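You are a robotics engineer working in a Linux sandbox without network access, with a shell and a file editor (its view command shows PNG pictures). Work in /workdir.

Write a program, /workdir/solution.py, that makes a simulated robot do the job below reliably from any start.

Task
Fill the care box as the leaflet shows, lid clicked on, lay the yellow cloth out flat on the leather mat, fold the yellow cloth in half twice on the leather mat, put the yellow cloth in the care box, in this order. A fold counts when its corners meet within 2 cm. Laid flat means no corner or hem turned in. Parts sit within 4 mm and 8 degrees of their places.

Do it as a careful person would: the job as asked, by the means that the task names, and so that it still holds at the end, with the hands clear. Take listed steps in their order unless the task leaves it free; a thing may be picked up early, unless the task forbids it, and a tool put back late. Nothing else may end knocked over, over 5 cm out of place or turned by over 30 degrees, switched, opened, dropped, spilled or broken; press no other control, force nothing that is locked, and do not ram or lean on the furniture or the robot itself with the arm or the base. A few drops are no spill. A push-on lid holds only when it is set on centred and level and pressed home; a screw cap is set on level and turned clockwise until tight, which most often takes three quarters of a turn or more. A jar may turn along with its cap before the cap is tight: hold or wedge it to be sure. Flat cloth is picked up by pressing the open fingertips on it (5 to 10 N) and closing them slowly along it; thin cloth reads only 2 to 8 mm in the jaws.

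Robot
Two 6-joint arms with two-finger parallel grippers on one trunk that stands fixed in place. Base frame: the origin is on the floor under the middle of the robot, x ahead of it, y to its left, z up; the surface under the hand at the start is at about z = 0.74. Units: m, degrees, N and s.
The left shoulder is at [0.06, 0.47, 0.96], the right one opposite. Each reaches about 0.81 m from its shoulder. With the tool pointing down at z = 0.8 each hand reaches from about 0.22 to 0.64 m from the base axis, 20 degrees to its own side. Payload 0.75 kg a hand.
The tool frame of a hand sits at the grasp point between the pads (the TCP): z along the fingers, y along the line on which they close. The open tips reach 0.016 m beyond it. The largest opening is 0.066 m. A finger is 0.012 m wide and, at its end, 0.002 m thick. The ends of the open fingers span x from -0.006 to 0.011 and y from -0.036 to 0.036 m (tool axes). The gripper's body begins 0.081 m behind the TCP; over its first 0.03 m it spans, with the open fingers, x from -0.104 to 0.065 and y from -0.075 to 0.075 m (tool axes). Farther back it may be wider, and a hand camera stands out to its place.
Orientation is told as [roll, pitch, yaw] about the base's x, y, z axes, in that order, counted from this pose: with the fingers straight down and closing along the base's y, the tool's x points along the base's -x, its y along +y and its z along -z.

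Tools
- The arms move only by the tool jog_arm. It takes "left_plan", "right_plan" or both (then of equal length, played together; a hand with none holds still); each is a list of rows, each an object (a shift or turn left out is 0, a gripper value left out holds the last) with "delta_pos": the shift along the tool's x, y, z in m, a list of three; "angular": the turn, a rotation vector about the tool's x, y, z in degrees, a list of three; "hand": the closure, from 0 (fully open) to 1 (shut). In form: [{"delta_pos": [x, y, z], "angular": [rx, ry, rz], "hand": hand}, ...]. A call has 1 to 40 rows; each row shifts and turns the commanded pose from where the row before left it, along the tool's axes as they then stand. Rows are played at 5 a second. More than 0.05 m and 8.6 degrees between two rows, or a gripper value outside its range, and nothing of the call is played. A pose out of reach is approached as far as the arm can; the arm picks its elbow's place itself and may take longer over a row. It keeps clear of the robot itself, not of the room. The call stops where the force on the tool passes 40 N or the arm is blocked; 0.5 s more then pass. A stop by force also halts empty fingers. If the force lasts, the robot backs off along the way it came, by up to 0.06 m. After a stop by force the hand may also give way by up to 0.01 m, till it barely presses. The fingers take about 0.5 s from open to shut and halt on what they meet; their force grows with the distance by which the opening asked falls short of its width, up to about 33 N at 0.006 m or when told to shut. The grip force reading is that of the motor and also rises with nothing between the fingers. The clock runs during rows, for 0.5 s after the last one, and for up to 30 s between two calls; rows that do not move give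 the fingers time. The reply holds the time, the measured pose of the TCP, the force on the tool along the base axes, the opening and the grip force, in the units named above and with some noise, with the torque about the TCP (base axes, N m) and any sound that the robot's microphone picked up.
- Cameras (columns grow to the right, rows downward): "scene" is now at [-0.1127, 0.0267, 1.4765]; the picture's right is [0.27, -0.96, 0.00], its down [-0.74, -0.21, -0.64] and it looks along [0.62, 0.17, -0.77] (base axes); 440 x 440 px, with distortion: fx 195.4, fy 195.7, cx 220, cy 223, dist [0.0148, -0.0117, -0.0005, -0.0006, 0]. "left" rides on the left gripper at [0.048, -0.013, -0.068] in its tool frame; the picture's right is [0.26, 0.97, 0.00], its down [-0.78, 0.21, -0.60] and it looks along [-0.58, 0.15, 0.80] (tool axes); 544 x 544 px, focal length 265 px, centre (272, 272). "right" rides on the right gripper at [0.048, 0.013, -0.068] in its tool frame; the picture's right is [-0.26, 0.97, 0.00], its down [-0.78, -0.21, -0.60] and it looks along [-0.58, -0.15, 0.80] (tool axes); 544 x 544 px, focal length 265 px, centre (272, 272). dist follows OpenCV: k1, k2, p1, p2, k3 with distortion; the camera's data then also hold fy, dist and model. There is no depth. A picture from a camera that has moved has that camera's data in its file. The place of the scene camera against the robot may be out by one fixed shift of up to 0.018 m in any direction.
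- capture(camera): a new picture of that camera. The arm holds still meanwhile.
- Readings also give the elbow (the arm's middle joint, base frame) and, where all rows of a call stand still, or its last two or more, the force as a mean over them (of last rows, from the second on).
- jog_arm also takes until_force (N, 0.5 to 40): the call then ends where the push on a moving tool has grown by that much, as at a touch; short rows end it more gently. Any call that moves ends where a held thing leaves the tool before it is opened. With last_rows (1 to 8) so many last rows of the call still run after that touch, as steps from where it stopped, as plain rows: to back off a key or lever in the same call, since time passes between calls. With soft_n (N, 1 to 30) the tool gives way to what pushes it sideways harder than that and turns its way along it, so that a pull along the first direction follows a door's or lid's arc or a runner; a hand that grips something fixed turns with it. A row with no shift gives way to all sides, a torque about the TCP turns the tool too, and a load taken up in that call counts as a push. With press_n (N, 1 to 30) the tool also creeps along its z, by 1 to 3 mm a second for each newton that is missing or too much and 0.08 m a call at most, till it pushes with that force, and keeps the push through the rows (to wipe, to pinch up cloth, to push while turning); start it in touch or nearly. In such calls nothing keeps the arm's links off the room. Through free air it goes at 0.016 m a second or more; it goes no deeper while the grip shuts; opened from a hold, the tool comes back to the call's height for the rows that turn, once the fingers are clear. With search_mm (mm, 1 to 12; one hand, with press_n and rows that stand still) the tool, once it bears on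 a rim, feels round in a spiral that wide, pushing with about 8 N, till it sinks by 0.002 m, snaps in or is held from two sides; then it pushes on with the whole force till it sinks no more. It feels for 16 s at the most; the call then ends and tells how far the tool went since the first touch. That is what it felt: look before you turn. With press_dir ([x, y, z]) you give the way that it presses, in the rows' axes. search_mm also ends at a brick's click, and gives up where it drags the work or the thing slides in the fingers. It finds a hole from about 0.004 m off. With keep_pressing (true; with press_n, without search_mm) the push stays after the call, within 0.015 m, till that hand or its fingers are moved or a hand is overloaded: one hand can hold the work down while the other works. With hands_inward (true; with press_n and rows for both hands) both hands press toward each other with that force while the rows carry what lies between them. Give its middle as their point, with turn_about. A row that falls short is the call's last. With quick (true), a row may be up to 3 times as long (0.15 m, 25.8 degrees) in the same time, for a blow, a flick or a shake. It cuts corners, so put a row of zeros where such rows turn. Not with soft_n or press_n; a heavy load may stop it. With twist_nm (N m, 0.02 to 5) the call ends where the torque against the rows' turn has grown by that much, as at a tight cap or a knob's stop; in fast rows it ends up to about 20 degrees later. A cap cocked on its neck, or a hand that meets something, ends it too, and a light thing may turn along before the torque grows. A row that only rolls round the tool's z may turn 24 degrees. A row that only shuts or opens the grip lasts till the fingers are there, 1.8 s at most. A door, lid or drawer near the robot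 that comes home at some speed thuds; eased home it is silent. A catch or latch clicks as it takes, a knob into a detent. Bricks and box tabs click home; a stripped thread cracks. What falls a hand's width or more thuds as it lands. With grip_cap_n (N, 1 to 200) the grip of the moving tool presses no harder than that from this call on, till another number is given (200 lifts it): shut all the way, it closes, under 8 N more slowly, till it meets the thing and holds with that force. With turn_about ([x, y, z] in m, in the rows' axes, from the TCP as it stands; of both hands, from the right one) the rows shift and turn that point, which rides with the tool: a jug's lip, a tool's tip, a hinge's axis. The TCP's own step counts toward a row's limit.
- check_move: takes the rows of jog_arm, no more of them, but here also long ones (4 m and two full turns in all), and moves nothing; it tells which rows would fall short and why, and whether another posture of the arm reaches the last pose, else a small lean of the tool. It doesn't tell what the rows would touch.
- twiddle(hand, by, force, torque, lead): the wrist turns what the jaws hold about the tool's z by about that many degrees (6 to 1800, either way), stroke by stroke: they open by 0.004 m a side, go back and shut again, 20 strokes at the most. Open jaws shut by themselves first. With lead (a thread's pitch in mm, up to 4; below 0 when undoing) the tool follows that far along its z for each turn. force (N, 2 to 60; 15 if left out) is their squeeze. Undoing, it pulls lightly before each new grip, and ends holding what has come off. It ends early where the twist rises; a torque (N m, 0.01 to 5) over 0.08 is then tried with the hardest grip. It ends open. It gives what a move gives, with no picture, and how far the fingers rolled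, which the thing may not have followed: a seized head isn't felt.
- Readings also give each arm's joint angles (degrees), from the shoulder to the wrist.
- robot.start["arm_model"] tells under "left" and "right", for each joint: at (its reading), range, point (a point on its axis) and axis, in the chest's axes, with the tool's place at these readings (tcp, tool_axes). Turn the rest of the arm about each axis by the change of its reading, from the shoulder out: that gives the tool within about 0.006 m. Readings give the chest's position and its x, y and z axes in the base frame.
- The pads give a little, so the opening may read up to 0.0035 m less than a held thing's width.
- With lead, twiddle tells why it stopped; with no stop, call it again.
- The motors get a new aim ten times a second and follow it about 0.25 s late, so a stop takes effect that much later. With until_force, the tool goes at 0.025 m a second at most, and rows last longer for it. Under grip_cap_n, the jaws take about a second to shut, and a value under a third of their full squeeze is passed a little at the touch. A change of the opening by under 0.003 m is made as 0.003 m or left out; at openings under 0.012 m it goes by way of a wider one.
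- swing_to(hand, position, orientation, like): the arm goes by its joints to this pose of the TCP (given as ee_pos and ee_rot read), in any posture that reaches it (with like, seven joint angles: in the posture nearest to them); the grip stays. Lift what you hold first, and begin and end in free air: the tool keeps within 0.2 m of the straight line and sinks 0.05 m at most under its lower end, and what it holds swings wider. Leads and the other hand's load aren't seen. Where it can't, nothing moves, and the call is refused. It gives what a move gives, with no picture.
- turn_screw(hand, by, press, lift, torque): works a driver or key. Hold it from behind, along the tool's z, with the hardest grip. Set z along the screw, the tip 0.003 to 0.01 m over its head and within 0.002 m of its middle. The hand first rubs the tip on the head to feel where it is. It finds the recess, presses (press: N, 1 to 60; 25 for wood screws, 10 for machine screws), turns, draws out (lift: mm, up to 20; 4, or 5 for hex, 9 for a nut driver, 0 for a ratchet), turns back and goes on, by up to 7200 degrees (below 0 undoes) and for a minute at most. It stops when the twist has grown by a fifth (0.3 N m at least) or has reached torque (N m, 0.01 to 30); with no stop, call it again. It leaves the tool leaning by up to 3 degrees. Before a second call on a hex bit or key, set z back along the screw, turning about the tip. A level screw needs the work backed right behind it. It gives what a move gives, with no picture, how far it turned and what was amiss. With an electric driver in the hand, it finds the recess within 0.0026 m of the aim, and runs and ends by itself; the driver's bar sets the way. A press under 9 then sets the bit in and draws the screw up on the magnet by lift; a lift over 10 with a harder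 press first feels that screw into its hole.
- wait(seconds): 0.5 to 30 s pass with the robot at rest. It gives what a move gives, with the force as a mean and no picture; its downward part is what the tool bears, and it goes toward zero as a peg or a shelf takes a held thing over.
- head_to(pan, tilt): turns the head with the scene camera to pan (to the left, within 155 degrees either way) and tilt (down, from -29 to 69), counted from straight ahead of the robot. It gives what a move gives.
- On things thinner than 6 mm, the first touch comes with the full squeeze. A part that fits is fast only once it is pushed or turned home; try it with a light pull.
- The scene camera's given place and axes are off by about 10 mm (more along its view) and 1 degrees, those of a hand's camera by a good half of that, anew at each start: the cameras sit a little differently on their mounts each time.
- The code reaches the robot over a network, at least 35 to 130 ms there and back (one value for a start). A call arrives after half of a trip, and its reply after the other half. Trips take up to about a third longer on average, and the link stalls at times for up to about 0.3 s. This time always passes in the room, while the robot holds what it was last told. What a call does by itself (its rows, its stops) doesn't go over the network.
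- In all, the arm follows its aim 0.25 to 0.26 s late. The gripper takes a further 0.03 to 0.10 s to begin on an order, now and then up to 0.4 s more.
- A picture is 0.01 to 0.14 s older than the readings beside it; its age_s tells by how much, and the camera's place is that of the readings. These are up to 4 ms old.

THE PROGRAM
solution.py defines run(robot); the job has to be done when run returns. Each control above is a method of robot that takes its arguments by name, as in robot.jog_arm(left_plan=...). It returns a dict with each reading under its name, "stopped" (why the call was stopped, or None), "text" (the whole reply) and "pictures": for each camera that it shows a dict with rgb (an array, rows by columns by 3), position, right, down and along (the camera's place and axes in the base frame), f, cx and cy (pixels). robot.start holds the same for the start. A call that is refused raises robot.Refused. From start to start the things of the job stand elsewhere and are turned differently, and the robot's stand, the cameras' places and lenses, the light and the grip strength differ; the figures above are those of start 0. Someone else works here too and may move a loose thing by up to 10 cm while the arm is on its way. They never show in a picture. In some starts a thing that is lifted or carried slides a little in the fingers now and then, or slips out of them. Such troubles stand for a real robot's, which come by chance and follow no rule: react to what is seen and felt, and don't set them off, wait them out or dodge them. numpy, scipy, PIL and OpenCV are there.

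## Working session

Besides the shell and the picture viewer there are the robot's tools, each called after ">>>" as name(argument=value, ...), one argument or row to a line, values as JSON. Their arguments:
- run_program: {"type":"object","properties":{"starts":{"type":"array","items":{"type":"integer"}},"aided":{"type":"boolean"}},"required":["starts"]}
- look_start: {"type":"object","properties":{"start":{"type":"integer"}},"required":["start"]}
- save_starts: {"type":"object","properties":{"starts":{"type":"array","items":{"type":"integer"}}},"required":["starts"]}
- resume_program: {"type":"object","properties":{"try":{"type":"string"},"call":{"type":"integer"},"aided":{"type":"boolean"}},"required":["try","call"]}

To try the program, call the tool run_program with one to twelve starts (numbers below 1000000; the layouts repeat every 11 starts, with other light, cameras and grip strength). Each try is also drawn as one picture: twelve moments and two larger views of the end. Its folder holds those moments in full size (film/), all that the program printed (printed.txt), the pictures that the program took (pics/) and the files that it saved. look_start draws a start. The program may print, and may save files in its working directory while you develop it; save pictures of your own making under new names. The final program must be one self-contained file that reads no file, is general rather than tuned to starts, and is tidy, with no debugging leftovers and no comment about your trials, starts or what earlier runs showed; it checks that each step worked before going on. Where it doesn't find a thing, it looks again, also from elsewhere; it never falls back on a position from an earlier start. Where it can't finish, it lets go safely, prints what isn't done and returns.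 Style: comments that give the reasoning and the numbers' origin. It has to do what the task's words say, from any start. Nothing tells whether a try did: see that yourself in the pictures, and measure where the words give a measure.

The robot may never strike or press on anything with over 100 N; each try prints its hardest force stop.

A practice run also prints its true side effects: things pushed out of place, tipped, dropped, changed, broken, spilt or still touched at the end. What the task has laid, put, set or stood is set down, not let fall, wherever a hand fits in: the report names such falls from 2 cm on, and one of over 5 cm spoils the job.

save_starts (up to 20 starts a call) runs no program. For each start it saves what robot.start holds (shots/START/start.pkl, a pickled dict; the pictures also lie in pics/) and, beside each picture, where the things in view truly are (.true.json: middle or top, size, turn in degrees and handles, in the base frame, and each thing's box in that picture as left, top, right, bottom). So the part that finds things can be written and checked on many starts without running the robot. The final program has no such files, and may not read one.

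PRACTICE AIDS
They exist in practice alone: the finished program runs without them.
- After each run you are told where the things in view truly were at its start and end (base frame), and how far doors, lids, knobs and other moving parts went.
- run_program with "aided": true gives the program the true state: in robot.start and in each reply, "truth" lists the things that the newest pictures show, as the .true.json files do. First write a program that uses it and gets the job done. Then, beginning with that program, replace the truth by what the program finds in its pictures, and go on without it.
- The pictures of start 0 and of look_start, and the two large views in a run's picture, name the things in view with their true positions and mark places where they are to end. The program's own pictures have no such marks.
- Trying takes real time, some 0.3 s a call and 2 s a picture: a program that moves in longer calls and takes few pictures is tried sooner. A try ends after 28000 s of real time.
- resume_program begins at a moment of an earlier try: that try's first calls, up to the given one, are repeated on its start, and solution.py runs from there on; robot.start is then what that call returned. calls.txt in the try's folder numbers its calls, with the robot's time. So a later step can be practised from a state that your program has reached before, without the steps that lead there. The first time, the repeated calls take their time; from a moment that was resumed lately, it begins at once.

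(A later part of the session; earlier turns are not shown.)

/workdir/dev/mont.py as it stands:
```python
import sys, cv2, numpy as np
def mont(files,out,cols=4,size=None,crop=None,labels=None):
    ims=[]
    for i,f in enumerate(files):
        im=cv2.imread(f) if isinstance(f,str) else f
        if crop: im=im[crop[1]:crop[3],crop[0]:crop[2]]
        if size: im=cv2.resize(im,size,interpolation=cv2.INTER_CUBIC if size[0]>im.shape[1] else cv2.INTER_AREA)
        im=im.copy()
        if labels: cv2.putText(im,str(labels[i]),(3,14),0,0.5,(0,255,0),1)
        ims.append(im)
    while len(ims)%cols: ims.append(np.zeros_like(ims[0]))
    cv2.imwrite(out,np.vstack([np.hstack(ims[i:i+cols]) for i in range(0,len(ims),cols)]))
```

```bash
cd /workdir; cat src/c_vision.py src/g_cloth_vision.py; cat dev/lib.py dev/ex.py
```

```text
# ----------------------------------------------------------------------------
# Pictures
# ----------------------------------------------------------------------------
def soft(x):
    """A smooth step from 0 to 1 around x = 0."""
    return 0.5 + 0.5 * np.tanh(0.5 * x)


def sample(image, pixels):
    """Image values at an (n, m, 2) or (n, 2) array of pixel positions; 0 outside."""
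    grid = np.clip(pixels, -9, 9999).astype(np.float32)
    if grid.ndim == 2:
        return cv2.remap(image, grid[None], None, cv2.INTER_LINEAR)[0]
    return cv2.remap(image, grid, None, cv2.INTER_LINEAR)


def picture_pose(picture):
    u, _, vt = np.linalg.svd(np.stack([picture["right"], picture["down"], picture["along"]], 1))
    return np.array(picture["position"], float), u @ vt


class Camera:
    """What is learnt about one camera: its mounting error and its colour cast."""

    def __init__(self, picture, arm=None, tool=None):
        self.arm = arm
        self.error = np.zeros(6)            # turn (rad) and shift; in tool axes for a hand camera
        self.grey = None                    # the bare table's two colour ratios and brightness
        self.fingers = None                 # the pixels that a hand's open fingers hide
        if arm:
            pos, axes = picture_pose(picture)
            self.mount = tool[1].T @ (pos - tool[0]), tool[1].T @ axes

    def in_tool(self):
        return self.mount[0] + self.error[3:], rot(self.error[:3]) @ self.mount[1]


class View:
    """One picture, with its geometry and with soft masks of what its pixels show."""

    def __init__(self, picture, camera):
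        self.camera, self.picture = camera, picture
        self.rgb = picture["rgb"].astype(np.float32)
        self.told = picture_pose(picture)
        if camera.arm:                      # the tool's read pose at the moment of the picture
            axes = self.told[1] @ camera.mount[1].T
            self.told = self.told[0] - axes @ camera.mount[0], axes
        smooth = cv2.GaussianBlur(self.rgb, (0, 0), 0.8)
        logs = np.log(smooth + 4)
        # Colour is judged by log(R/G) and log(G/B), which shade hardly changes.
        self.raw = logs[..., 0] - logs[..., 1], logs[..., 1] - logs[..., 2], smooth.mean(2)
        self.locate()
        self.masks = {}

    def locate(self):
        """Places the camera by the calibration as it now stands."""
        camera = self.camera
        if camera.arm:
            self.tool = camera.arm.true_pose(*self.told)
            pos, axes = camera.in_tool()
            self.pos, self.axes = self.tool[0] + self.tool[1] @ pos, self.tool[1] @ axes
        else:
            self.pos, self.axes = self.told[0] + camera.error[3:], rot(camera.error[:3]) @ self.told[1]

    def pixels(self, local):
        """Pixel positions of points given in the camera's axes."""
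        p = self.picture
        depth = np.maximum(local[..., 2], 1e-3)
        x, y = local[..., 0] / depth, local[..., 1] / depth
        if p.get("dist") is not None:
            k1, k2, p1, p2, k3 = p["dist"]
            r2 = np.minimum(x * x + y * y, 3.0)
            gain = 1 + r2 * (k1 + r2 * (k2 + r2 * k3))
            x, y = (x * gain + 2 * p1 * x * y + p2 * (r2 + 2 * x * x),
                    y * gain + 2 * p2 * x * y + p1 * (r2 + 2 * y * y))
        # The given centre counts from the picture's corner, arrays from a pixel's middle.
        return np.stack([p["f"] * x + p["cx"] - 0.5, p.get("fy", p["f"]) * y + p["cy"] - 0.5], -1)

    def project(self, points):
        return self.pixels((points - self.pos) @ self.axes)

    def inside(self, pixels, margin=3):
        height, width = self.rgb.shape[:2]
        return ((pixels >= margin) & (pixels < np.array([width, height]) - margin)).all(-1)

    def flatten(self, image, area, z):
        """The image as seen from straight above, for things at height z."""
        return sample(image, self.project(area.points(z)))

    def shows(self, area, z):
        """1 where the area is in the picture and not behind the open fingers."""
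        hidden = self.camera.fingers
        return self.flatten(np.ones(self.rgb.shape[:2], np.float32) if hidden is None else 1 - hidden, area, z)

    def edge_field(self, area=None, z=None):
        """Cosine and sine of twice the edges' direction, in the picture or on a level plane.

        Faint edges count as much as strong ones, down to the grain of about 0.01 a pixel.
        """
        logs = np.log(cv2.GaussianBlur(self.rgb, (0, 0), 0.8) + 10)
        if area is None:
            gy, gx = np.gradient(logs, axis=(0, 1))
        else:
            middle = at_height(area.low + area.cell * np.array(area.shape) / 2, z)
            cells = norm(middle - self.pos) / self.picture["f"] / area.cell
            gx, gy = (g * cells for g in np.gradient(self.flatten(logs, area, z), axis=(0, 1)))
        power = (gx * gx + gy * gy).sum(2) + 3 * 0.015 ** 2
        return np.float32((gx * gx - gy * gy).sum(2) / power), np.float32(2 * (gx * gy).sum(2) / power)

    def from_hand(self):
        """The same view in axes that ride with the hand: origin at the TCP, level if the hand is."""
        view, axes = copy.copy(self), self.tool[1] @ FINGERS_DOWN
        view.pos, view.axes = (self.pos - self.tool[0]) @ axes, axes.T @ self.axes
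        return view

    def mask(self, name):
        """0 to 1 for each pixel.  The colours are measured against the bare table:

                      log(R/G)  log(G/B)
            mat         0.33      0.18
            box         0.18      0.35
            cloth       0.22      0.9 and more (0.5 where it shines)
            brush       0.6       0.4
        """
        if name not in self.masks:
            red, yellow = self.raw[0] - self.camera.grey[0], self.raw[1] - self.camera.grey[1]
            light = self.raw[2] / self.camera.grey[2]
            rust = red - 0.5 * yellow
            lit = soft((light - 0.27) / 0.025)
            self.masks[name] = np.float32({
                "dark": lambda: 1 - soft((light - 0.33) / 0.025),
                "light": lambda: np.log(light + 0.05),
                "grey": lambda: soft((0.09 - abs(red)) / 0.02) * soft((0.13 - abs(yellow)) / 0.03)
                * soft((light - 0.42) / 0.03),
                "mat": lambda: lit * soft((rust - 0.12) / 0.025) * soft((red - 0.15) / 0.03),
                "wood": lambda: lit * soft((yellow - 0.19) / 0.03) * soft((0.75 - yellow) / 0.05)
                * soft((0.12 - rust) / 0.025),
                "cloth": lambda: soft((light - 0.17) / 0.02) * soft((yellow - red - 0.26) / 0.06),
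                "reddish": lambda: soft((light - 0.1) / 0.02) * soft((rust - 0.1) / 0.025),
                "any": lambda: np.ones_like(light),
                "brush": lambda: soft((light - 0.17) / 0.02) * soft((red - 0.46) / 0.03) * soft((rust - 0.2) / 0.03),
            }[name]())
        return self.masks[name]

    def across(self, points, tangents, outward):
        """Pixel positions of edge points, the edge's normals there, and which are in view."""
        at = self.project(points)
        along = self.project(points + 0.0005 * tangents) - at
        normals = along[:, ::-1] * [1, -1] / (np.linalg.norm(along, axis=1)[:, None] + 1e-9)
        normals *= np.sign(((self.project(points + 0.0005 * outward) - at) * normals).sum(1))[:, None]
        return at, normals, self.inside(at) & ((points - self.pos) @ self.axes[:, 2] > 0.02)

    def edge_search(self, at, normals, reach, inner, outer, image=None, sign=0):
        """Looks along each normal for the sharpest step from mask `inner` to mask `outer`.

        The step is one of colour, or with `sign` a rise (1) or fall (-1) of `image`.
        Returns where it is, and its strength (0 for none).
        """
        steps = np.arange(-reach - 4, reach + 4.01, 0.5)
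        line = at[:, None] + steps[None, :, None] * normals[:, None]
        k = np.arange(8, len(steps) - 8)
        a, b = sample(inner, line), sample(outer, line)
        fits = (a[:, k - 4] + a[:, k - 7]) * (b[:, k + 4] + b[:, k + 7]) / 4
        values = sample(self.rgb if image is None else image, line)
        rise = values[:, k + 1] - values[:, k - 1]
        rise = sign * rise if sign else np.linalg.norm(rise, axis=2)
        score = np.where(fits > 0.4, fits * rise, 0)
        best, rows = score.argmax(1), np.arange(len(at))
        strength = np.where((best > 0) & (best < len(k) - 1), np.maximum(score[rows, best], 0), 0)
        best = np.clip(best, 1, len(k) - 2)
        before, peak, after = (rise[rows, best + d] for d in (-1, 0, 1))
        between = np.clip(0.5 * (before - after) / np.minimum(before - 2 * peak + after, -1e-6), -1, 1)
        return at + (steps[k][best] + 0.5 * between)[:, None] * normals, strength


class Area:
    """A rectangle of the table as a pixel grid: rows run along x, columns along y."""

    def __init__(self, low, high, cell):
        self.low, self.cell = np.array(low[:2], float), cell
        self.shape = tuple(int(round((high[i] - low[i]) / cell)) + 1 for i in (0, 1))

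    @classmethod
    def around(cls, point, radius, cell):
        return cls(np.subtract(point[:2], radius), np.add(point[:2], radius), cell)

    def points(self, z):
        rows, cols = np.indices(self.shape)
        return np.stack([self.low[0] + rows * self.cell, self.low[1] + cols * self.cell, 0.0 * rows + z], -1)

    def place(self, row, col):
        return self.low + self.cell * np.stack([row, col], -1)

    def look_up(self, image, points):
        return sample(image, ((np.asarray(points)[..., :2] - self.low) / self.cell)[..., ::-1])

    def best_match(self, image, template, radius, yaws):
        """Score, place and yaw at which template(x, y) agrees best with the image."""
        half = int(np.ceil(radius / self.cell))
        x, y = (np.indices((2 * half + 1,) * 2) - half) * self.cell
        best = (-np.inf, None, None)
        for yaw in yaws:
            c, s = heading(yaw)[:2]
            kernel = template(c * x + s * y, c * y - s * x).astype(np.float32)
            score = cv2.filter2D(image, -1, kernel, borderType=cv2.BORDER_CONSTANT)
            row, col = np.unravel_index(score.argmax(), score.shape)
            if score[row, col] > best[0]:
                best = (float(score[row, col]), self.place(row, col), yaw)
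        return best


def block_template(length, width, margin):
    """Scores 1 for a filled rectangle with an empty margin."""
    def template(x, y):
        beyond = np.maximum(abs(x) - length / 2, abs(y) - width / 2)
        filled, rim = beyond <= 0, (beyond > 0.2 * margin) & (beyond <= margin)
        return filled / filled.sum() - 0.7 * rim / rim.sum()
    return template


def rectangle(centre, size, z, spacing):
    """Points on a rectangle's sides, with their outward normals."""
    points, normals = [], []
    for normal in np.array([[1, 0], [-1, 0], [0, 1], [0, -1]]):
        side = abs(normal[::-1])
        half = side @ size / 2 - 0.004
        for s in np.linspace(-half, half, int(2 * half / spacing) + 2):
            points.append([*(np.add(centre, normal * size / 2) + s * side), z])
            normals.append([*normal, 0])
    return np.array(points), np.array(normals, float)


def circle(centre, radius, z, count):
    angles = np.linspace(0, 2 * np.pi, count, endpoint=False)
    normals = np.stack([np.cos(angles), np.sin(angles), 0 * angles], 1)
    return at_height(centre, z) + radius * normals, normals


def solve(values, prior, spread, terms, scale, rounds=4):
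    """Robust Gauss-Newton fit.  Each term is (indices of the values it uses, residual function)."""
    values = np.array(values, float)
    for _ in range(rounds):
        matrix, pull = np.diag(1 / spread ** 2), (prior - values) / spread ** 2
        for used, residual in terms:
            now, slopes = residual(values), []
            for i in used:
                nudged = values.copy()
                nudged[i] += 1e-4 * spread[i]
                slopes.append((residual(nudged) - now) / (1e-4 * spread[i]))
            slopes = np.array(slopes)
            weighted = slopes / (1 + (now / scale) ** 2)
            matrix[np.ix_(used, used)] += weighted @ slopes.T
            pull[used] -= weighted @ now
        values += np.linalg.solve(matrix, pull)
    return values


# ----------------------------------------------------------------------------
# Seeing the cloth
# ----------------------------------------------------------------------------
CLOTH_SIDE = 0.30


class Corner:
    """A corner of the cloth: its tip and the directions of its two hems, anticlockwise."""

    def __init__(self, tip, hems, lengths):
        self.tip, self.hems, self.lengths = tip, hems, lengths
        self.inward = unit(hems[0] + hems[1])


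def outlines(view, area, z):
    """The cloth's outlines, a point to the millimetre, and where they are truly seen."""
    mask = view.flatten(view.mask("cloth"), area, z)
    hidden = view.flatten(view.mask("dark") * (1 - view.mask("cloth")) - 1, area, z) > -0.5
    hidden = cv2.dilate(cv2.morphologyEx(np.uint8(hidden), cv2.MORPH_OPEN, np.ones((7, 7))), np.ones((7, 7)))
    found = []
    for contour in cv2.findContours(np.uint8(mask > 0.5), cv2.RETR_EXTERNAL, cv2.CHAIN_APPROX_NONE)[0]:
        if cv2.contourArea(contour) * area.cell ** 2 > 0.03 ** 2:
            cols, rows = contour[::-1, 0].T
            points = ndimage.gaussian_filter1d(area.place(rows, cols), 1.0, axis=0, mode="wrap")
            run = np.r_[0, np.cumsum(np.linalg.norm(np.diff(points, axis=0), axis=1))]
            steps = np.arange(0, run[-1], 0.001)
            points = np.stack([np.interp(steps, run, points[:, i]) for i in (0, 1)], 1)
            if cv2.contourArea(np.float32(points), oriented=True) < 0:
                points = points[::-1]
            found.append((points, area.look_up(hidden, points) == 0))
    return found


def cross(a, b):
    return a[..., 0] * b[..., 1] - a[..., 1] * b[..., 0]


def seen_corners(view, area, z):
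    """Sharp, roughly square corners with straight sides in the cloth's outline."""
    corners = []
    for points, seen in outlines(view, area, z):
        ahead, behind = np.roll(points, -14, 0) - points, np.roll(points, 14, 0) - points
        angle = np.degrees(np.arctan2(cross(ahead, behind), (ahead * behind).sum(1))) % 360
        for i in np.flatnonzero((angle == ndimage.minimum_filter1d(angle, 21, mode="wrap")) & (angle < 125)):
            if not seen[np.arange(i - 16, i + 17) % len(points)].all():
                continue
            lines, lengths = [], []
            for way in (1, -1):
                side = points[(i + way * np.arange(3, 150)) % len(points)]
                middle = side[:20].mean(0)
                along = np.linalg.svd(side[:20] - middle)[2][0]
                along *= np.sign(along @ (middle - points[i]))
                astray = abs(cross(along, side - middle)) > 0.001 + 0.00012 * np.arange(len(side))
                lengths.append(0.003 + 0.001 * np.argmax(np.r_[astray, True]))
< truncated lines 312-337 >
...ad(run): return pickle.load(open(glob.glob(f'/workdir/runs/{run}/data.pkl')[0],'rb'))
def T(truth,name): return [o for o in truth if o['name']==name][0]
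def rd(st,h): return np.array(st[h+'_ee_pos']),Rotation.from_euler('xyz',st[h+'_ee_rot'],degrees=True).as_matrix()@FINGERS_DOWN
def setup(d):
    st=d['start']; arms={h:Arm(h,st) for h in HANDS}
    cams={h:Camera(st['pictures'][h],arms[h],rd(st,h)) for h in HANDS}; cams['scene']=Camera(st['pictures']['scene'])
    return arms,cams
def draw(view,pts=(),scale=2,cols=((0,255,0),(0,0,255),(255,0,0),(255,255,0))):
    im=cv2.resize(np.clip(view.rgb[...,::-1],0,255).astype(np.uint8),None,fx=scale,fy=scale,interpolation=cv2.INTER_CUBIC)
    for P,c in zip(pts,cols):
        for p in np.reshape(P,(-1,2)):
            if np.all(abs(p)<2000): cv2.circle(im,tuple(np.round(((p+0.5)*scale-0.5)*16).astype(int)),int(12*scale**0.5),c,-1,cv2.LINE_AA,4)
    return im
def views(run):
    d=load(run); arms,cams=setup(d); c=d['cal']
    for h in HANDS: arms[h].offsets=c['off'][h]
    for n,(a,b,m) in c['cams'].items(): cams[n].error=a; cams[n].grey=b; cams[n].mount=m
    for h in HANDS:
        P=[p for p in d['pics'][:18] if p['cam']==h]
        if len(P)>5: cams[h].fingers=cv2.dilate(np.float32(np.max([p['rgb'] for p in P],0).mean(2)<0.5*cams[h].grey[2]),np.ones((9,9)))
    return d,(lambda i:View(d['pics'][i],cams[d['pics'][i]['cam']]))

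def tpose(d,i,name,start):
    t=[o for o in d['pics'][i]['truth'] if o['name']==name]
    if not t: return None
    t=t[0]; m=d['cal']['mat']; p=at_height(t['centre'],t['foot_top_z'][1])-[0.455,0.195+0.05*(start%11==8),0.742]
    return np.r_[placed(m,p),t['yaw']+m[3],t['tilt'],0]

def tpose_(t,d,start):
    m=d['cal']['mat']; return placed(m,at_height(t['centre'],t['foot_top_z'][1])-[0.455,0.195+0.05*(start%11==8),0.742])
"""dev harness: Body+Eyes with logging, and state kept for resume_program"""
import sys; sys.path.insert(0,'/workdir/dev')
from lib import *
import lib,os,re,traceback
START=int(re.search(r'start(\d+)',os.getcwd()).group(1)) if 'start' in os.getcwd() else -1
class Rec:
    def __init__(s,robot): s.r=robot; s.start=robot.start; s.Refused=robot.Refused; s.pics=[]; s.state=robot.start; s.truth=None; s.tag=''; s.n=0; s.last={}
    def capture(s,camera):
        r=s.r.capture(camera=camera); s.n+=1; pic=r['pictures'][camera]; pic['cam']=camera; pic['tag']=s.tag or ' '.join(f.name for f in traceback.extract_stack()[-5:-2] if f.name not in('go','run','shoot'))[-22:]; pic['n']=s.n
        pic['state']={k:v for k,v in s.state.items() if k not in('pictures','truth','text')}
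        pic['truth']=s.truth=r.get('truth'); s.pics.append(pic); return r
    def __getattr__(s,k):
        f=getattr(s.r,k)
        def g(**a):
            s.n+=1; s.state=f(**a)
            if s.state.get('stopped') and 'until_force' not in a and 'search_mm' not in a: note('STOP',s.n,s.state['stopped'].split(';')[0][8:90])
            if s.state.get('heard'): note('HEARD',s.n,s.state['heard'])
            return s.state
        return g
def calstate(e): return dict(off={h:e.body.arms[h].offsets for h in HANDS},cams={n:(c.error,c.grey,getattr(c,'mount',None)) for n,c in e.cameras.items()},fingers={n:c.fingers for n,c in e.cameras.items()},mat=e.mat,box=e.box)
def restore(c,arms,cams):
    for h in HANDS: arms[h].offsets=c['off'][h]
    for n,(a,b,m) in c['cams'].items(): cams[n].error=a; cams[n].grey=b; cams[n].mount=m
    for n,f in c.get('fingers',{}).items(): cams[n].fingers=f
class LBody(Body):
    def play(s,plans,**o):
        before={h:s.reading(h) for h in plans}; cmd={h:s.command[h] for h in plans}
        r=Body.play(s,plans,**o)
        s.__dict__.setdefault('log',[]).extend(dict(h=h,n=s.robot.n,cmd=cmd[h],before=before[h],read=s.reading(h),o=o,stop=r,rows=len(plans[h])) for h in plans)
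        return r
    def settle(s,*hands,**k):
        n=s.robot.n; m0=[s.aim[h][0]-s.pose(h)[0] for h in hands]; Body.settle(s,*hands,**k)
        s.__dict__.setdefault('slog',[]).extend((h,s.robot.n-n,m,s.aim[h][0]-s.pose(h)[0],k) for h,m in zip(hands,m0))
class X:
    def __init__(s,robot,survey=False):
        s0=pickle.load(open('/workdir/shots/0/start.pkl','rb'))
        if len(robot.start.get('pictures',{}))<3:
            st=dict(robot.start)
            if 'left_ee_pos' not in st: st=dict(robot.wait(seconds=0.5))
            st['arm_model']=s0['arm_model']; st['pictures']=s0['pictures']; robot.start=st
        s.r=REC[0]=Rec(robot); lib.print=note; s.b=LBody(s.r); s.e=Eyes(s.b); f=f'/workdir/dev/cal/{START}.pkl'
        if os.path.exists(f) and not survey:
            c=pickle.load(open(f,'rb')); restore(c,s.b.arms,s.e.cameras); s.e.mat=c['mat']; s.e.box=c['box']
            for h in HANDS: s.b.resync(h)
            s.b.park() if robot.start['time']==0 else 0
            if robot.start['time']==0: s.b.state=s.r.head_to(pan=12,tilt=53)
        else:
            s.e.survey(); pickle.dump(calstate(s.e),open(f,"wb"))
    def cap(s,cam,tag=''):
        s.r.tag=tag; v=View(s.r.capture(camera=cam)['pictures'][cam],s.e.cameras[cam]); s.r.tag=''; return v
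    def T(s,name): return T(s.r.truth,name)
    def cloth(s,tag=''):
        s.cap('scene',tag); c=s.T('yellow cloth'); C=np.array(c['own_corners'])
        print(s.r.n,tag,'cloth',(C*1000).round().astype(int).tolist(),c.get('lies_open'),c.get('top_z'),{k:v for k,v in c.items() if k not in('own_corners','lies_open','top_z','name','corners','box','centre')} or '')
        s.off=s.e.mat[:3]-np.array([0.455,0.195+0.05*(START%11==8),0.742]); return C+s.off[:C.shape[1]]
    def st(s,h,tag=''):
        S=s.b.state; print(s.r.n,tag,h,'t',S['time'],'tip',s.b.fingertips(h),'F',S[h+'_wrist_force'],'w',S[h+'_width'],S[h+'_finger_force'],{k:v for k,v in S.items() if not k.startswith(('left','right','chest','head','t','pic','stopped'))} or '')
    def save(s): pickle.dump({'pics':s.r.pics,'start':s.r.start,'cal':calstate(s.e),'log':s.b.__dict__.get('log'),'slog':s.b.__dict__.get('slog')},open('data.pkl','wb'))
    def P(s,h,tip,yaw,least=0,R=None,level=False):
        tip=np.array(tip,float); R=s.b.arms[h].leaning(tip,yaw,level,least) if R is None else R; return tip-TIP*R[:,2],R
def main(go,**k):
    def run(robot):
        x=X(robot,**k)
        try: go(x)
        except Exception as e: note(traceback.format_exc()); print(repr(e))
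        finally: x.save()
    return run
def pinch(x,h,p,yaw,w=0.036,zt=0.741,press=6,n=6,cap=False,R=None,least=0,roll=0,sweep=0,soft=None,tag='',gcap=200,wend=0.0):
    b=x.b; A=b.arms[h]; A.REACH=0.575; pos,R=x.P(h,at_height(p,zt),yaw,R=R,level=True,least=least); del A.REACH
    R=R@rot([np.radians(roll-sweep),0,0]); cx=0.004-0.0045*np.clip(R[2,0]/0.15,-1,1); pos=at_height(p,zt)-TIP*R[:,2]-cx*R[:,0]
    b.travel(h,pos+0.03*UP,R,opening=w); b.move(h,(pos+0.012*UP,R),step=0.02); b.settle(h,within=0.001,tries=3)
    b.move(h,(pos+0.001*UP,R),step=0.01)
    o=dict(press_n=press,press_dir=(R.T@-UP).tolist())
    if soft: o['soft_n']=soft
    b.play({h:[{}]*5},**o)
    a=b.pose(h)[1]; t0=b.fingertips(h)+cx*a[:,0]; F=b.state[h+'_wrist_force'][2]
    if cap==True: x.cap(h,'pressed')
    o.pop('soft_n',0); w0=b.width(h)
    rows=[{'hand':float(1-(wend+(w0-wend)*(1-k/n))/MAX_OPEN)} for k in range(1,n+1)]; o['grip_cap_n']=gcap
    if sweep:
        for r in rows[:n*2//3]: r['angular']=[2*sweep/(n*2//3),0,0]
        o['turn_about']=[0,0,TIP]
    if b.play({h:rows},**o): b.play({h:[rows[-1],{}]},**o)
    a2=b.pose(h)[1]
    print(x.r.n,tag,h[0],'tilt %.0f roll %.1f>%.1f'%(attitude_parts(R)[1],-np.degrees(a[2,1]),-np.degrees(a2[2,1])),(1000*(t0-at_height(p,zt))).round().astype(int),'F',F,'W',b.width(h),b.state[h+'_finger_force'])
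    if cap: x.cap(h,tag or 'closed')
    return 0.0007<b.width(h)<0.025
def tipdir(x,view,c,z=0.742,r=0.03):
    """dev: direction in which the corner at c points, from the cloth mask"""
    a=np.arange(0,360,3.); P=at_height(c,z)+r*np.stack([heading(t) for t in a]); m=sample(view.mask('cloth'),view.project(P))
    v=(m[:,None]*np.stack([heading(t) for t in a])).sum(0); return bearing(-v),m.mean()*360
def pickyaw(x,h,p,d):
    out=x.b.arms[h].outward(p); return min((d+180,d),key=lambda y:abs(wrap(y-out))-(40 if y==d+180 else 0))
def release(x,hands,w=0.03,up=0.05):
    b=x.b; b.set_opening(hands,w,3)
    b.play({h:b.rows(h,b.line(h,b.aim[h],(b.aim[h][0]+up*UP,b.aim[h][1]),0.015)) for h in hands})

def getcorner(x,h,c,dist=0.22):
    v=x.e.look(h,at_height(c,0.742),dist); cs=seen_corners(v,Area.around(c,0.12,0.0007),0.742)
    k=min(cs,key=lambda k:norm((k.tip-at_height(c,0.742))[:2])); print('corner',k.tip,[round(bearing(a)) for a in k.hems],np.round(k.lengths,3)); return k
def hempinch(x,h,k,i,w=0.05,along=None,inn=0.012,**o):
    p=k.tip+(along or w/2+0.009)*k.hems[i]+inn*k.hems[1-i]; yaw=bearing(k.hems[i])+90; out=x.b.arms[h].outward(p)
    yaw=out+wrap(yaw-out,180); return pinch(x,h,p,yaw,w=w,**o)
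def two(x,xx,z,yc,d,yl=0,yr=0): return {'left':x.P('left',[xx,yc+d/2,z],yl),'right':x.P('right',[xx,yc-d/2,z],yr)}

def mk(C,i):
    """corner object from true corners"""
    t=at_height(C[i],0.743); return Corner(t,[unit(at_height(C[(i+d)%4]-C[i],0)) for d in(1,-1)],[.3,.3])
def top(x,tag,c=(0.41,0.19),dist=0.42):
    x.b.park('right'); x.r.tag=tag; v=x.e.look('left',at_height(c,0.74),dist,yaw=0,tilt=-8); x.r.tag=''; return v
def slide(x,h,p0,p1,zt=0.744,press=4,w=0.0,yaw=None,tag=''):
    b=x.b; A=b.arms[h]; A.REACH=0.57; p0=at_height(p0,zt); p1=at_height(p1,zt)
    yaw=A.outward(p0) if yaw is None else yaw
    far=max((p0,p1),key=lambda p:norm((p-A.shoulder)[:2])); R=A.leaning(far,yaw,w>0); del A.REACH
    cx=0.004-0.0045*np.clip(R[2,0]/0.15,-1,1); pos=p0-TIP*R[:,2]-cx*R[:,0]
    b.travel(h,pos+0.03*UP,R,opening=w); b.move(h,(pos+0.008*UP,R),step=0.02); b.settle(h,within=0.002,tries=2); b.move(h,(pos+0.001*UP,R),step=0.01)
    o=dict(press_n=press,press_dir=(R.T@-UP).tolist()); n=int(np.ceil(norm(p1-p0)/0.006))
    b.play({h:[{}]*3+[{'delta_pos':(R.T@(p1-p0)/n).tolist()}]*n},**o)
    t=b.fingertips(h)+cx*R[:,0]; print(x.r.n,tag,'slide miss',(1000*(t-p1)).round(),b.state[h+'_wrist_force'])
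    b.shift(h,0.03*UP,step=0.015)
def nextjob():
    f='/workdir/dev/queue.txt'; L=[l for l in open(f).read().split('\n') if l.strip()]
    open(f,'w').write('\n'.join(L[1:])); print('JOB',L[0]); return eval('dict(%s)'%L[0])
def laydown(x,hands,v,theta,L=0.135,end=0.012,drag=0.0,log=True,top=0.165,back=0,th0=0):
    """hands hold a crest; lift, then lay down moving along v"""
    b=x.b; p0={h:(b.fingertips(h),b.pose(h)[1]) for h in hands}; ax=np.cross(UP,v)
    def at(d,z,th=0):
        g={}
        for h in hands:
            R=rot(np.radians(th)*ax)@p0[h][1]; g[h]=(p0[h][0]+(d-back*(z!=top or d!=0))*v+z*UP-TIP*R[:,2],R)
        return g
    def go(*way,step):
        if len(hands)==2: b.move_both(*way,step=step)
        else: b.move(hands[0],*[w[hands[0]] for w in way],step=step)
    go(at(0,top),step=0.015)
    if log: x.cloth('up')
    go(at(1e-6,top-0.005,th0),*[at(0.01+(L+drag-0.01)*t,L+(end-L)*t,th0+(theta-th0)*t) for t in np.linspace(0,1,6)],step=0.012)
    print('lag',[((b.aim[h][0]-b.pose(h)[0])*1000).round().tolist() for h in hands],[b.width(h) for h in hands])
    if log: x.cloth('down')
def letgo(x,hands,w=0.02,back=0.04):
    b=x.b; b.set_opening(hands,w,3)
    b.play({h:b.rows(h,b.line(h,b.aim[h],(b.aim[h][0]-back*b.aim[h][1][:,2],b.aim[h][1]),0.012)) for h in hands})
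def gaps(C,pairs): print('gaps',[((C[i]-C[j])[:2]*1000).round().astype(int).tolist() for i,j in pairs])
def scoop(x,h,p,d,lean=45,w=0.025,run=0.035,before=0.012,press=5,zt=0.742,flip=False,cap=True,close=True,step=0.004,spin=0,tag=''):
    """lower finger slides on the mat along d, starting `before` ahead of edge point p"""
    b=x.b; d=unit(at_height(d,0)); out=b.arms[h].outward(p); yaw=out+wrap(bearing(d)+90-out,180)+180*flip
    R=attitude(yaw+spin,lean,bearing(d)); s=-np.sign(R[2,1])
    off=np.array([0.004,s*(w/2+0.002),TIP]); pos=at_height(p,zt)-before*d-R@off
    b.travel(h,pos+0.02*UP,R,opening=w); b.move(h,(pos+0.008*UP,R),step=0.02); b.settle(h,within=0.002,tries=2); b.move(h,(pos+0.001*UP,R),step=0.01)
    o=dict(press_n=press,press_dir=(R.T@-UP).tolist()); n=int(np.ceil(run/step))
    b.play({h:[{}]*3+[{'delta_pos':(R.T@d*run/n).tolist()}]*n},**o)
    a,A=b.pose(h); print('scoop',tag,((a+A@off-at_height(p,zt))*1000).round(),b.state[h+'_wrist_force'])
    if cap: x.cap(h,tag)
    if not close: return
    n=4; b.play({h:[{'hand':float(1-w*(1-k/n)/MAX_OPEN),'delta_pos':[0,s*w/2/n*0.9,0]} for k in range(1,n+1)]+[{}]}); print('W',b.width(h)); b.resync(h)

def quiet(x):
    x.cap('scene','q'); return np.array(x.T('yellow cloth')['own_corners'])+x.e.mat[:3]-np.array([0.455,0.195+0.05*(START%11==8),0.742])
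def edgegrip(x,h,p,d,w=0.044,gap=0.004,pin=0.0,press=8,zt=0.743,roll=1.5,gcap=5,n=6,flip=False,lean=0,cap=True,tag=''):
    """outer finger on the mat `gap` outside edge point p, inner finger on the cloth; d points inward"""
    b=x.b; A=b.arms[h]; d=unit(at_height(d,0)); out=A.outward(p); yaw=out+wrap(bearing(d)+90-out,180)+180*flip
    c=at_height(p,zt)+(w/2-gap)*d; A.REACH=0.575; R=A.leaning(c,yaw,True,lean); del A.REACH
    R=rot(np.radians(-roll)*np.cross(UP,d))@R; cx=0.004-0.0045*np.clip(R[2,0]/0.15,-1,1); pos=c-TIP*R[:,2]-cx*R[:,0]
    b.travel(h,pos+0.03*UP,R,opening=w); b.move(h,(pos+0.012*UP,R),step=0.02); b.settle(h,within=0.001,tries=3); b.move(h,(pos+0.001*UP,R),step=0.01)
    o=dict(press_n=press,press_dir=(R.T@-UP).tolist()); b.play({h:[{}]*5},**o); t0=b.fingertips(h)+cx*R[:,0]
    if cap: x.cap(h,'pressed')
    w0=b.width(h); rows=[{'hand':float(1-w0*(1-k/n)/MAX_OPEN),'delta_pos':(R.T@d*pin*w/2/n).tolist()} for k in range(1,n+1)]; o['grip_cap_n']=gcap
    if b.play({h:rows+[{}]},**o): b.play({h:[{'hand':1.0},{}]},**o)
    print(x.r.n,tag,h[0],'tilt %.0f'%attitude_parts(R)[1],(1000*(t0-c)).round(),'moved',(1000*(b.fingertips(h)+cx*R[:,0]-t0)@d).round(),'W',b.width(h),b.state[h+'_finger_force'])
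    if cap: x.cap(h,'closed')
    return 0.0007<b.width(h)<0.025
def carry(x,h,p1,R1,height,n=10,step=0.015):
    b=x.b; p0,R0=b.fingertips(h),b.pose(h)[1]; way=[]; rv=rot_vec(R1@R0.T)
    for t in np.linspace(0,1,n+1)[1:]:
        R=rot(rv*t)@R0; p=p0+(p1-p0)*(1-np.cos(np.pi*t))/2+height*np.sin(np.pi*t)*UP; way.append((p-TIP*R[:,2],R))
    return way
def spin(x,h,c0,c1,yaw0,by,w=0.066,press=4,zt=0.75):
    b=x.b; R=attitude(yaw0); pos=at_height(c0,zt)+TIP*UP-0.004*R[:,0]
    b.travel(h,pos+0.03*UP,R,opening=w); b.move(h,(pos+0.008*UP,R),step=0.02); b.settle(h,within=0.002,tries=2); b.move(h,(pos,R),step=0.01)
    n=int(np.ceil(max(abs(by)/6,norm(np.subtract(c1,c0)[:2])/0.006))); rows=[{}]*3; d=at_height(np.subtract(c1,c0),0)/n
    for k in range(n): rows.append({'delta_pos':(attitude(yaw0+by*k/n).T@d).tolist(),'angular':[0,0,-by/n]})
    b.play({h:rows},press_n=press); print('spin',b.fingertips(h),np.round(attitude_parts(b.pose(h)[1])),b.state[h+'_wrist_force'])
    b.shift(h,0.04*UP,step=0.015)
```

```bash
cd /workdir; tail -22 src/g_cloth_vision.py; head -14 dev/lib.py; cat src/f_eyes.py; cat dev/t_kit.py solution.py dev/pm.py
```

```text
                side = points[(i + way * np.arange(3, 150)) % len(points)]
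                middle = side[:20].mean(0)
                along = np.linalg.svd(side[:20] - middle)[2][0]
                along *= np.sign(along @ (middle - points[i]))
                astray = abs(cross(along, side - middle)) > 0.001 + 0.00012 * np.arange(len(side))
                lengths.append(0.003 + 0.001 * np.argmax(np.r_[astray, True]))
                lines.append((middle, along))
            (p, a), (q, b) = lines
            if min(lengths) > 0.018 and 55 < np.degrees(np.arctan2(cross(a, b), a @ b)) < 120:
                tip = p + a * cross(q - p, b) / cross(a, b)
                if norm(tip - points[i]) < 0.004:
                    corners.append(Corner(at_height(tip, z), [at_height(a, 0), at_height(b, 0)], lengths))
    return corners


def crossing(rays):
    """The point nearest to some (origin, direction) rays, and its largest distance from them."""
    across = [np.eye(3) - np.outer(d, d) for _, d in rays]
    point = np.linalg.solve(sum(across) + 1e-9 * np.eye(3), sum(m @ o for m, (o, _) in zip(across, rays)))
    return point, max(norm(m @ (point - o)) for m, (o, _) in zip(across, rays))


import sys,pickle,time,glob
import builtins
REC=[None]
def note(*a):
    with open('notes.txt','a') as f: builtins.print(REC[0].n if REC[0] else '',*a,file=f)
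for f in sorted(glob.glob('/workdir/src/[a-y]_*.py')): exec(compile(open(f).read(),f,'exec'))
np.set_printoptions(precision=3,suppress=True,linewidth=200)
sys.path.insert(0,'/workdir/dev')
from mont import mont
def load(run): return pickle.load(open(glob.glob(f'/workdir/runs/{run}/data.pkl')[0],'rb'))
def T(truth,name): return [o for o in truth if o['name']==name][0]
def rd(st,h): return np.array(st[h+'_ee_pos']),Rotation.from_euler('xyz',st[h+'_ee_rot'],degrees=True).as_matrix()@FINGERS_DOWN
def setup(d):
    st=d['start']; arms={h:Arm(h,st) for h in HANDS}
class Eyes:
    """Takes pictures and finds the things of the job in them."""

    def __init__(self, body):
        self.body = body
        pictures = body.robot.start["pictures"]
        self.cameras = {h: Camera(pictures[h], body.arms[h], body.reading(h)) for h in HANDS}
        self.cameras["scene"] = Camera(pictures["scene"])
        self.mat = self.box = None

    def shoot(self, name):
        if name in HANDS:                       # the hand creeps on a little after a move
            self.body.play({name: [{}] * 2})
        return View(self.body.robot.capture(camera=name)["pictures"][name], self.cameras[name])

    def overview(self):
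        self.body.park()
        return self.shoot("scene")

    def viewpoint(self, hand, target, distance, yaw, tilt=0.0, floor=0.1):
        """A pose from which the hand camera sees `target` above the fingers, or None."""
        arm = self.body.arms[hand]
        sight = unit([-0.27, -0.07 * arm.sign, 0.96])        # towards the picture's upper middle
        for tilt in np.arange(tilt, 56, 3.0):
            axes = attitude(yaw, tilt, arm.outward(target))
            pos = target - axes @ (distance * sight + self.cameras[hand].in_tool()[0])
            pos[2] = max(pos[2], TABLE_Z + floor)
            if arm.reaches(pos, axes) and pos[0] < 0.6:      # the leaflets stand beyond x = 0.72
                return pos, axes
        return None

    def look(self, hand, target, distance, yaw=None, **limits):
        yaw = self.body.arms[hand].outward(target) if yaw is None else yaw
        pose = self.viewpoint(hand, np.asarray(target, float), distance, yaw, **limits)
        if pose is None:
            return None
        self.body.travel(hand, *pose)
        return self.shoot(hand)

    def survey(self):
        """Calibrates both arms and all cameras on the mat and the box."""
        body = self.body
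        body.park()
        body.set_opening(HANDS, MAX_OPEN)
        for pan, tilt in ((12, 53), (16, 50), (8, 56), (20, 55)):
            body.state = body.robot.head_to(pan=pan, tilt=tilt)
            scene = self.shoot("scene")
            learn_grey([scene])
            mat, box = rough_mat(scene), rough_box(scene)
            if mat is None or box is None:
                continue
            views = {"scene": [scene]}
            for hand, target in (("left", (mat[:3] + box[:3]) / 2), ("right", mat[:3] - [0, 0.08, 0])):
                out = body.arms[hand].outward(target)
                # Each joint has to take well-spread angles for its offset to show.
                found = [self.look(hand, target, distance, out + turn, tilt=lean) for turn, lean, distance in (
                    (-140, 25, 0.3), (-85, -12, 0.22), (-45, 30, 0.3), (0, -12, 0.3), (10, 30, 0.24),
                    (60, 0, 0.2), (95, 30, 0.32), (140, 0, 0.24))]
                views[hand] = [view for view in found if view]
                learn_grey(views[hand])
                body.park()
            again = self.shoot("scene")
            moved = [now is None or norm(now[:2] - then[:2]) > 0.01 or abs(wrap(now[3] - then[3])) > 4
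                     for now, then in ((rough_mat(again), mat), (rough_box(again), box))]
            if any(moved):
                continue
            self.mat, self.box, share = calibrate(self.cameras, views, mat, box)
            for hand in HANDS:
                body.resync(hand)
            if min(share.values()) > 0.7:
                return
        raise Trouble("the mat and the box were not found")

    def fit_box(self, view, box, least=15):
        """The box in a hand's picture, within some millimetres of `box`, or None if too little of it agrees."""
        box = prior = np.array([*box[:2], self.mat[2] + BOX_HEIGHT - 0.0015, box[3], 0, 0])
        for reach in (12, 6, 3):
            edges = box_edges(view, box, reach)
            box = solve(box, prior, 3 * np.array([0.004, 0.004, 0.001, 1, 0.2, 0.2]),
                        [(range(6), lambda values: edges.misses(view, values))], 0.2 * reach)
        fits = abs(edges.misses(view, box)) < 1.2
        return box if fits.sum() > least and fits.mean() > 0.6 else None

    def find_box(self):
        """Finds the box in the scene picture and measures it with the left hand's camera."""
        for turn in (0, -60, 60):
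            box = rough_box(self.overview())
            if box is not None:
                view = self.look("left", box[:3], 0.3, self.body.arms["left"].outward(box) + turn)
                box = self.fit_box(view, BOX.align(view, box, 0.016, 3)[1], least=60) if view else None
            if box is not None:
                self.box = box
                return box
        raise Trouble("the box was not found")

    def ground(self, point):
        """The height of what a thing stands on at this place."""
        def within(thing, middle, size):
            return (abs(((np.array(point[:2]) - thing[:2]) @ about_z(thing[3])[:2, :2]) - middle) < size / 2).all()
        if within(self.box, 0, BOX_SIZE):
            return self.box[2] - (BOX_HEIGHT - BOX_FLOOR) * within(self.box, TRAY, TRAY_SIZE)
        return self.mat[2] - MAT_THICK * (not within(self.mat, 0, MAT_SIZE))

    def wide_views(self):
        views = []
        for hand, target, yaws in (("right", [0.55, -0.12], (0, 70)), ("left", [0.55, 0.12], (-20,)),
                                   ("left", [0.45, 0.45], (0,))):
            views += [self.look(hand, at_height(target, TABLE_Z), 0.33, yaw) for yaw in yaws]
            self.body.park()
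        return [view for view in views if view]

    def candidates(self, part, views, count=3):
        """The likeliest places of a part, on the table or on the box, best first."""
        area, found = Area((0.26, -0.42), (0.74, 0.68), 0.0015), []
        for z in (self.mat[2] + part.height, self.box[2] + part.height):
            weights = [cv2.erode(view.shows(area, z), np.ones((31, 31))) for view in views]
            score = sum(w * part.match(view, area, z) for w, view in zip(weights, views)) / (sum(weights) + 0.3)
            for cell in np.argwhere((score == ndimage.maximum_filter(score, 41)) & (score > 0.1)):
                place = area.place(*cell)
                if abs(self.ground(place) + part.height - z) < 0.01:
                    found.append((score[tuple(cell)], np.array([*place, self.ground(place) + part.height, 0, 0, 0])))
        places = [place for _, place in sorted(found, key=lambda f: -f[0])[:count]]
        if part.length:                         # the way it points, from the spread of its colour
            for place in places:
                near = Area.around(place, 0.08, 0.002)
                mask = sum(view.flatten(view.mask("brush"), near, place[2] - 0.008) for view in views)
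                spread = np.cov(near.points(0)[..., :2].reshape(-1, 2).T, aweights=mask.ravel() ** 2 + 1e-9)
                place[3] = bearing(np.linalg.eigh(spread)[1][:, 1])
        return places

    def identify(self, part, view, near):
        """The part's form (a brush may have fallen) and place in a close picture, or None."""
        area, best = Area.around(near, 0.11, 0.0015), (0.0, None)
        score = part.match(view, area, near[2]) * (np.linalg.norm(area.points(near[2]) - near[:3], axis=2) < 0.05)
        spot = area.place(*np.unravel_index(score.argmax(), score.shape))
        forms = ((BRUSH, 180), (FALLEN_BRUSH, 360)) if part.length else ((part, 1),)
        ground, lifts = self.ground(spot), [0]
        if sample(view.mask("cloth"), view.project(circle(spot, 0.045, ground, 24)[0])).mean() > 0.4:
            lifts += [0.008, 0.016, 0.024]      # it may lie on the cloth,
        if ground > self.mat[2] + 0.01:
            lifts += [-0.009, -0.017, 0.011]    # in a recess, or on the tin
        for lift in lifts:
            for form, turn in forms:
                place, share = form.measure(view, at_height(spot, ground + form.height + lift), 0.035, range(0, turn, 4))
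                share *= form.looks_right(view, place)
                if share > best[0] + 0.1 * (lift != 0):
                    best = share, (form, place)
            if best[0] > 0.7:
                break
        self.best=best[0]
        return best[1] if best[0] > (0.7 if part is TIN else 0.45) else None
from ex import *
import traceback
def go(x):
    k=Kit(x.b,x.e)
    for part in (TIN,LID,BRUSH):
        k.fill(part); note('IN',part.name)
    x.b.park()
import sys; sys.path.insert(0,'/workdir/dev')
from t_kit import *
run=main(go,survey=True)
import sys,cv2,numpy as np; sys.path.insert(0,'/workdir/dev')
from pv import show
a=sys.argv; rows=[]
for r in a[1].split(','):
    show(r,eval(a[2]),int(a[3]),int(a[4]),a[5] if len(a)>5 else None); rows.append(cv2.imread('/workdir/dev/m.png'))
W=max(r.shape[1] for r in rows); cv2.imwrite('/workdir/dev/m.png',np.vstack([np.pad(r,((0,0),(0,W-r.shape[1]),(0,0))) for r in rows]))
```

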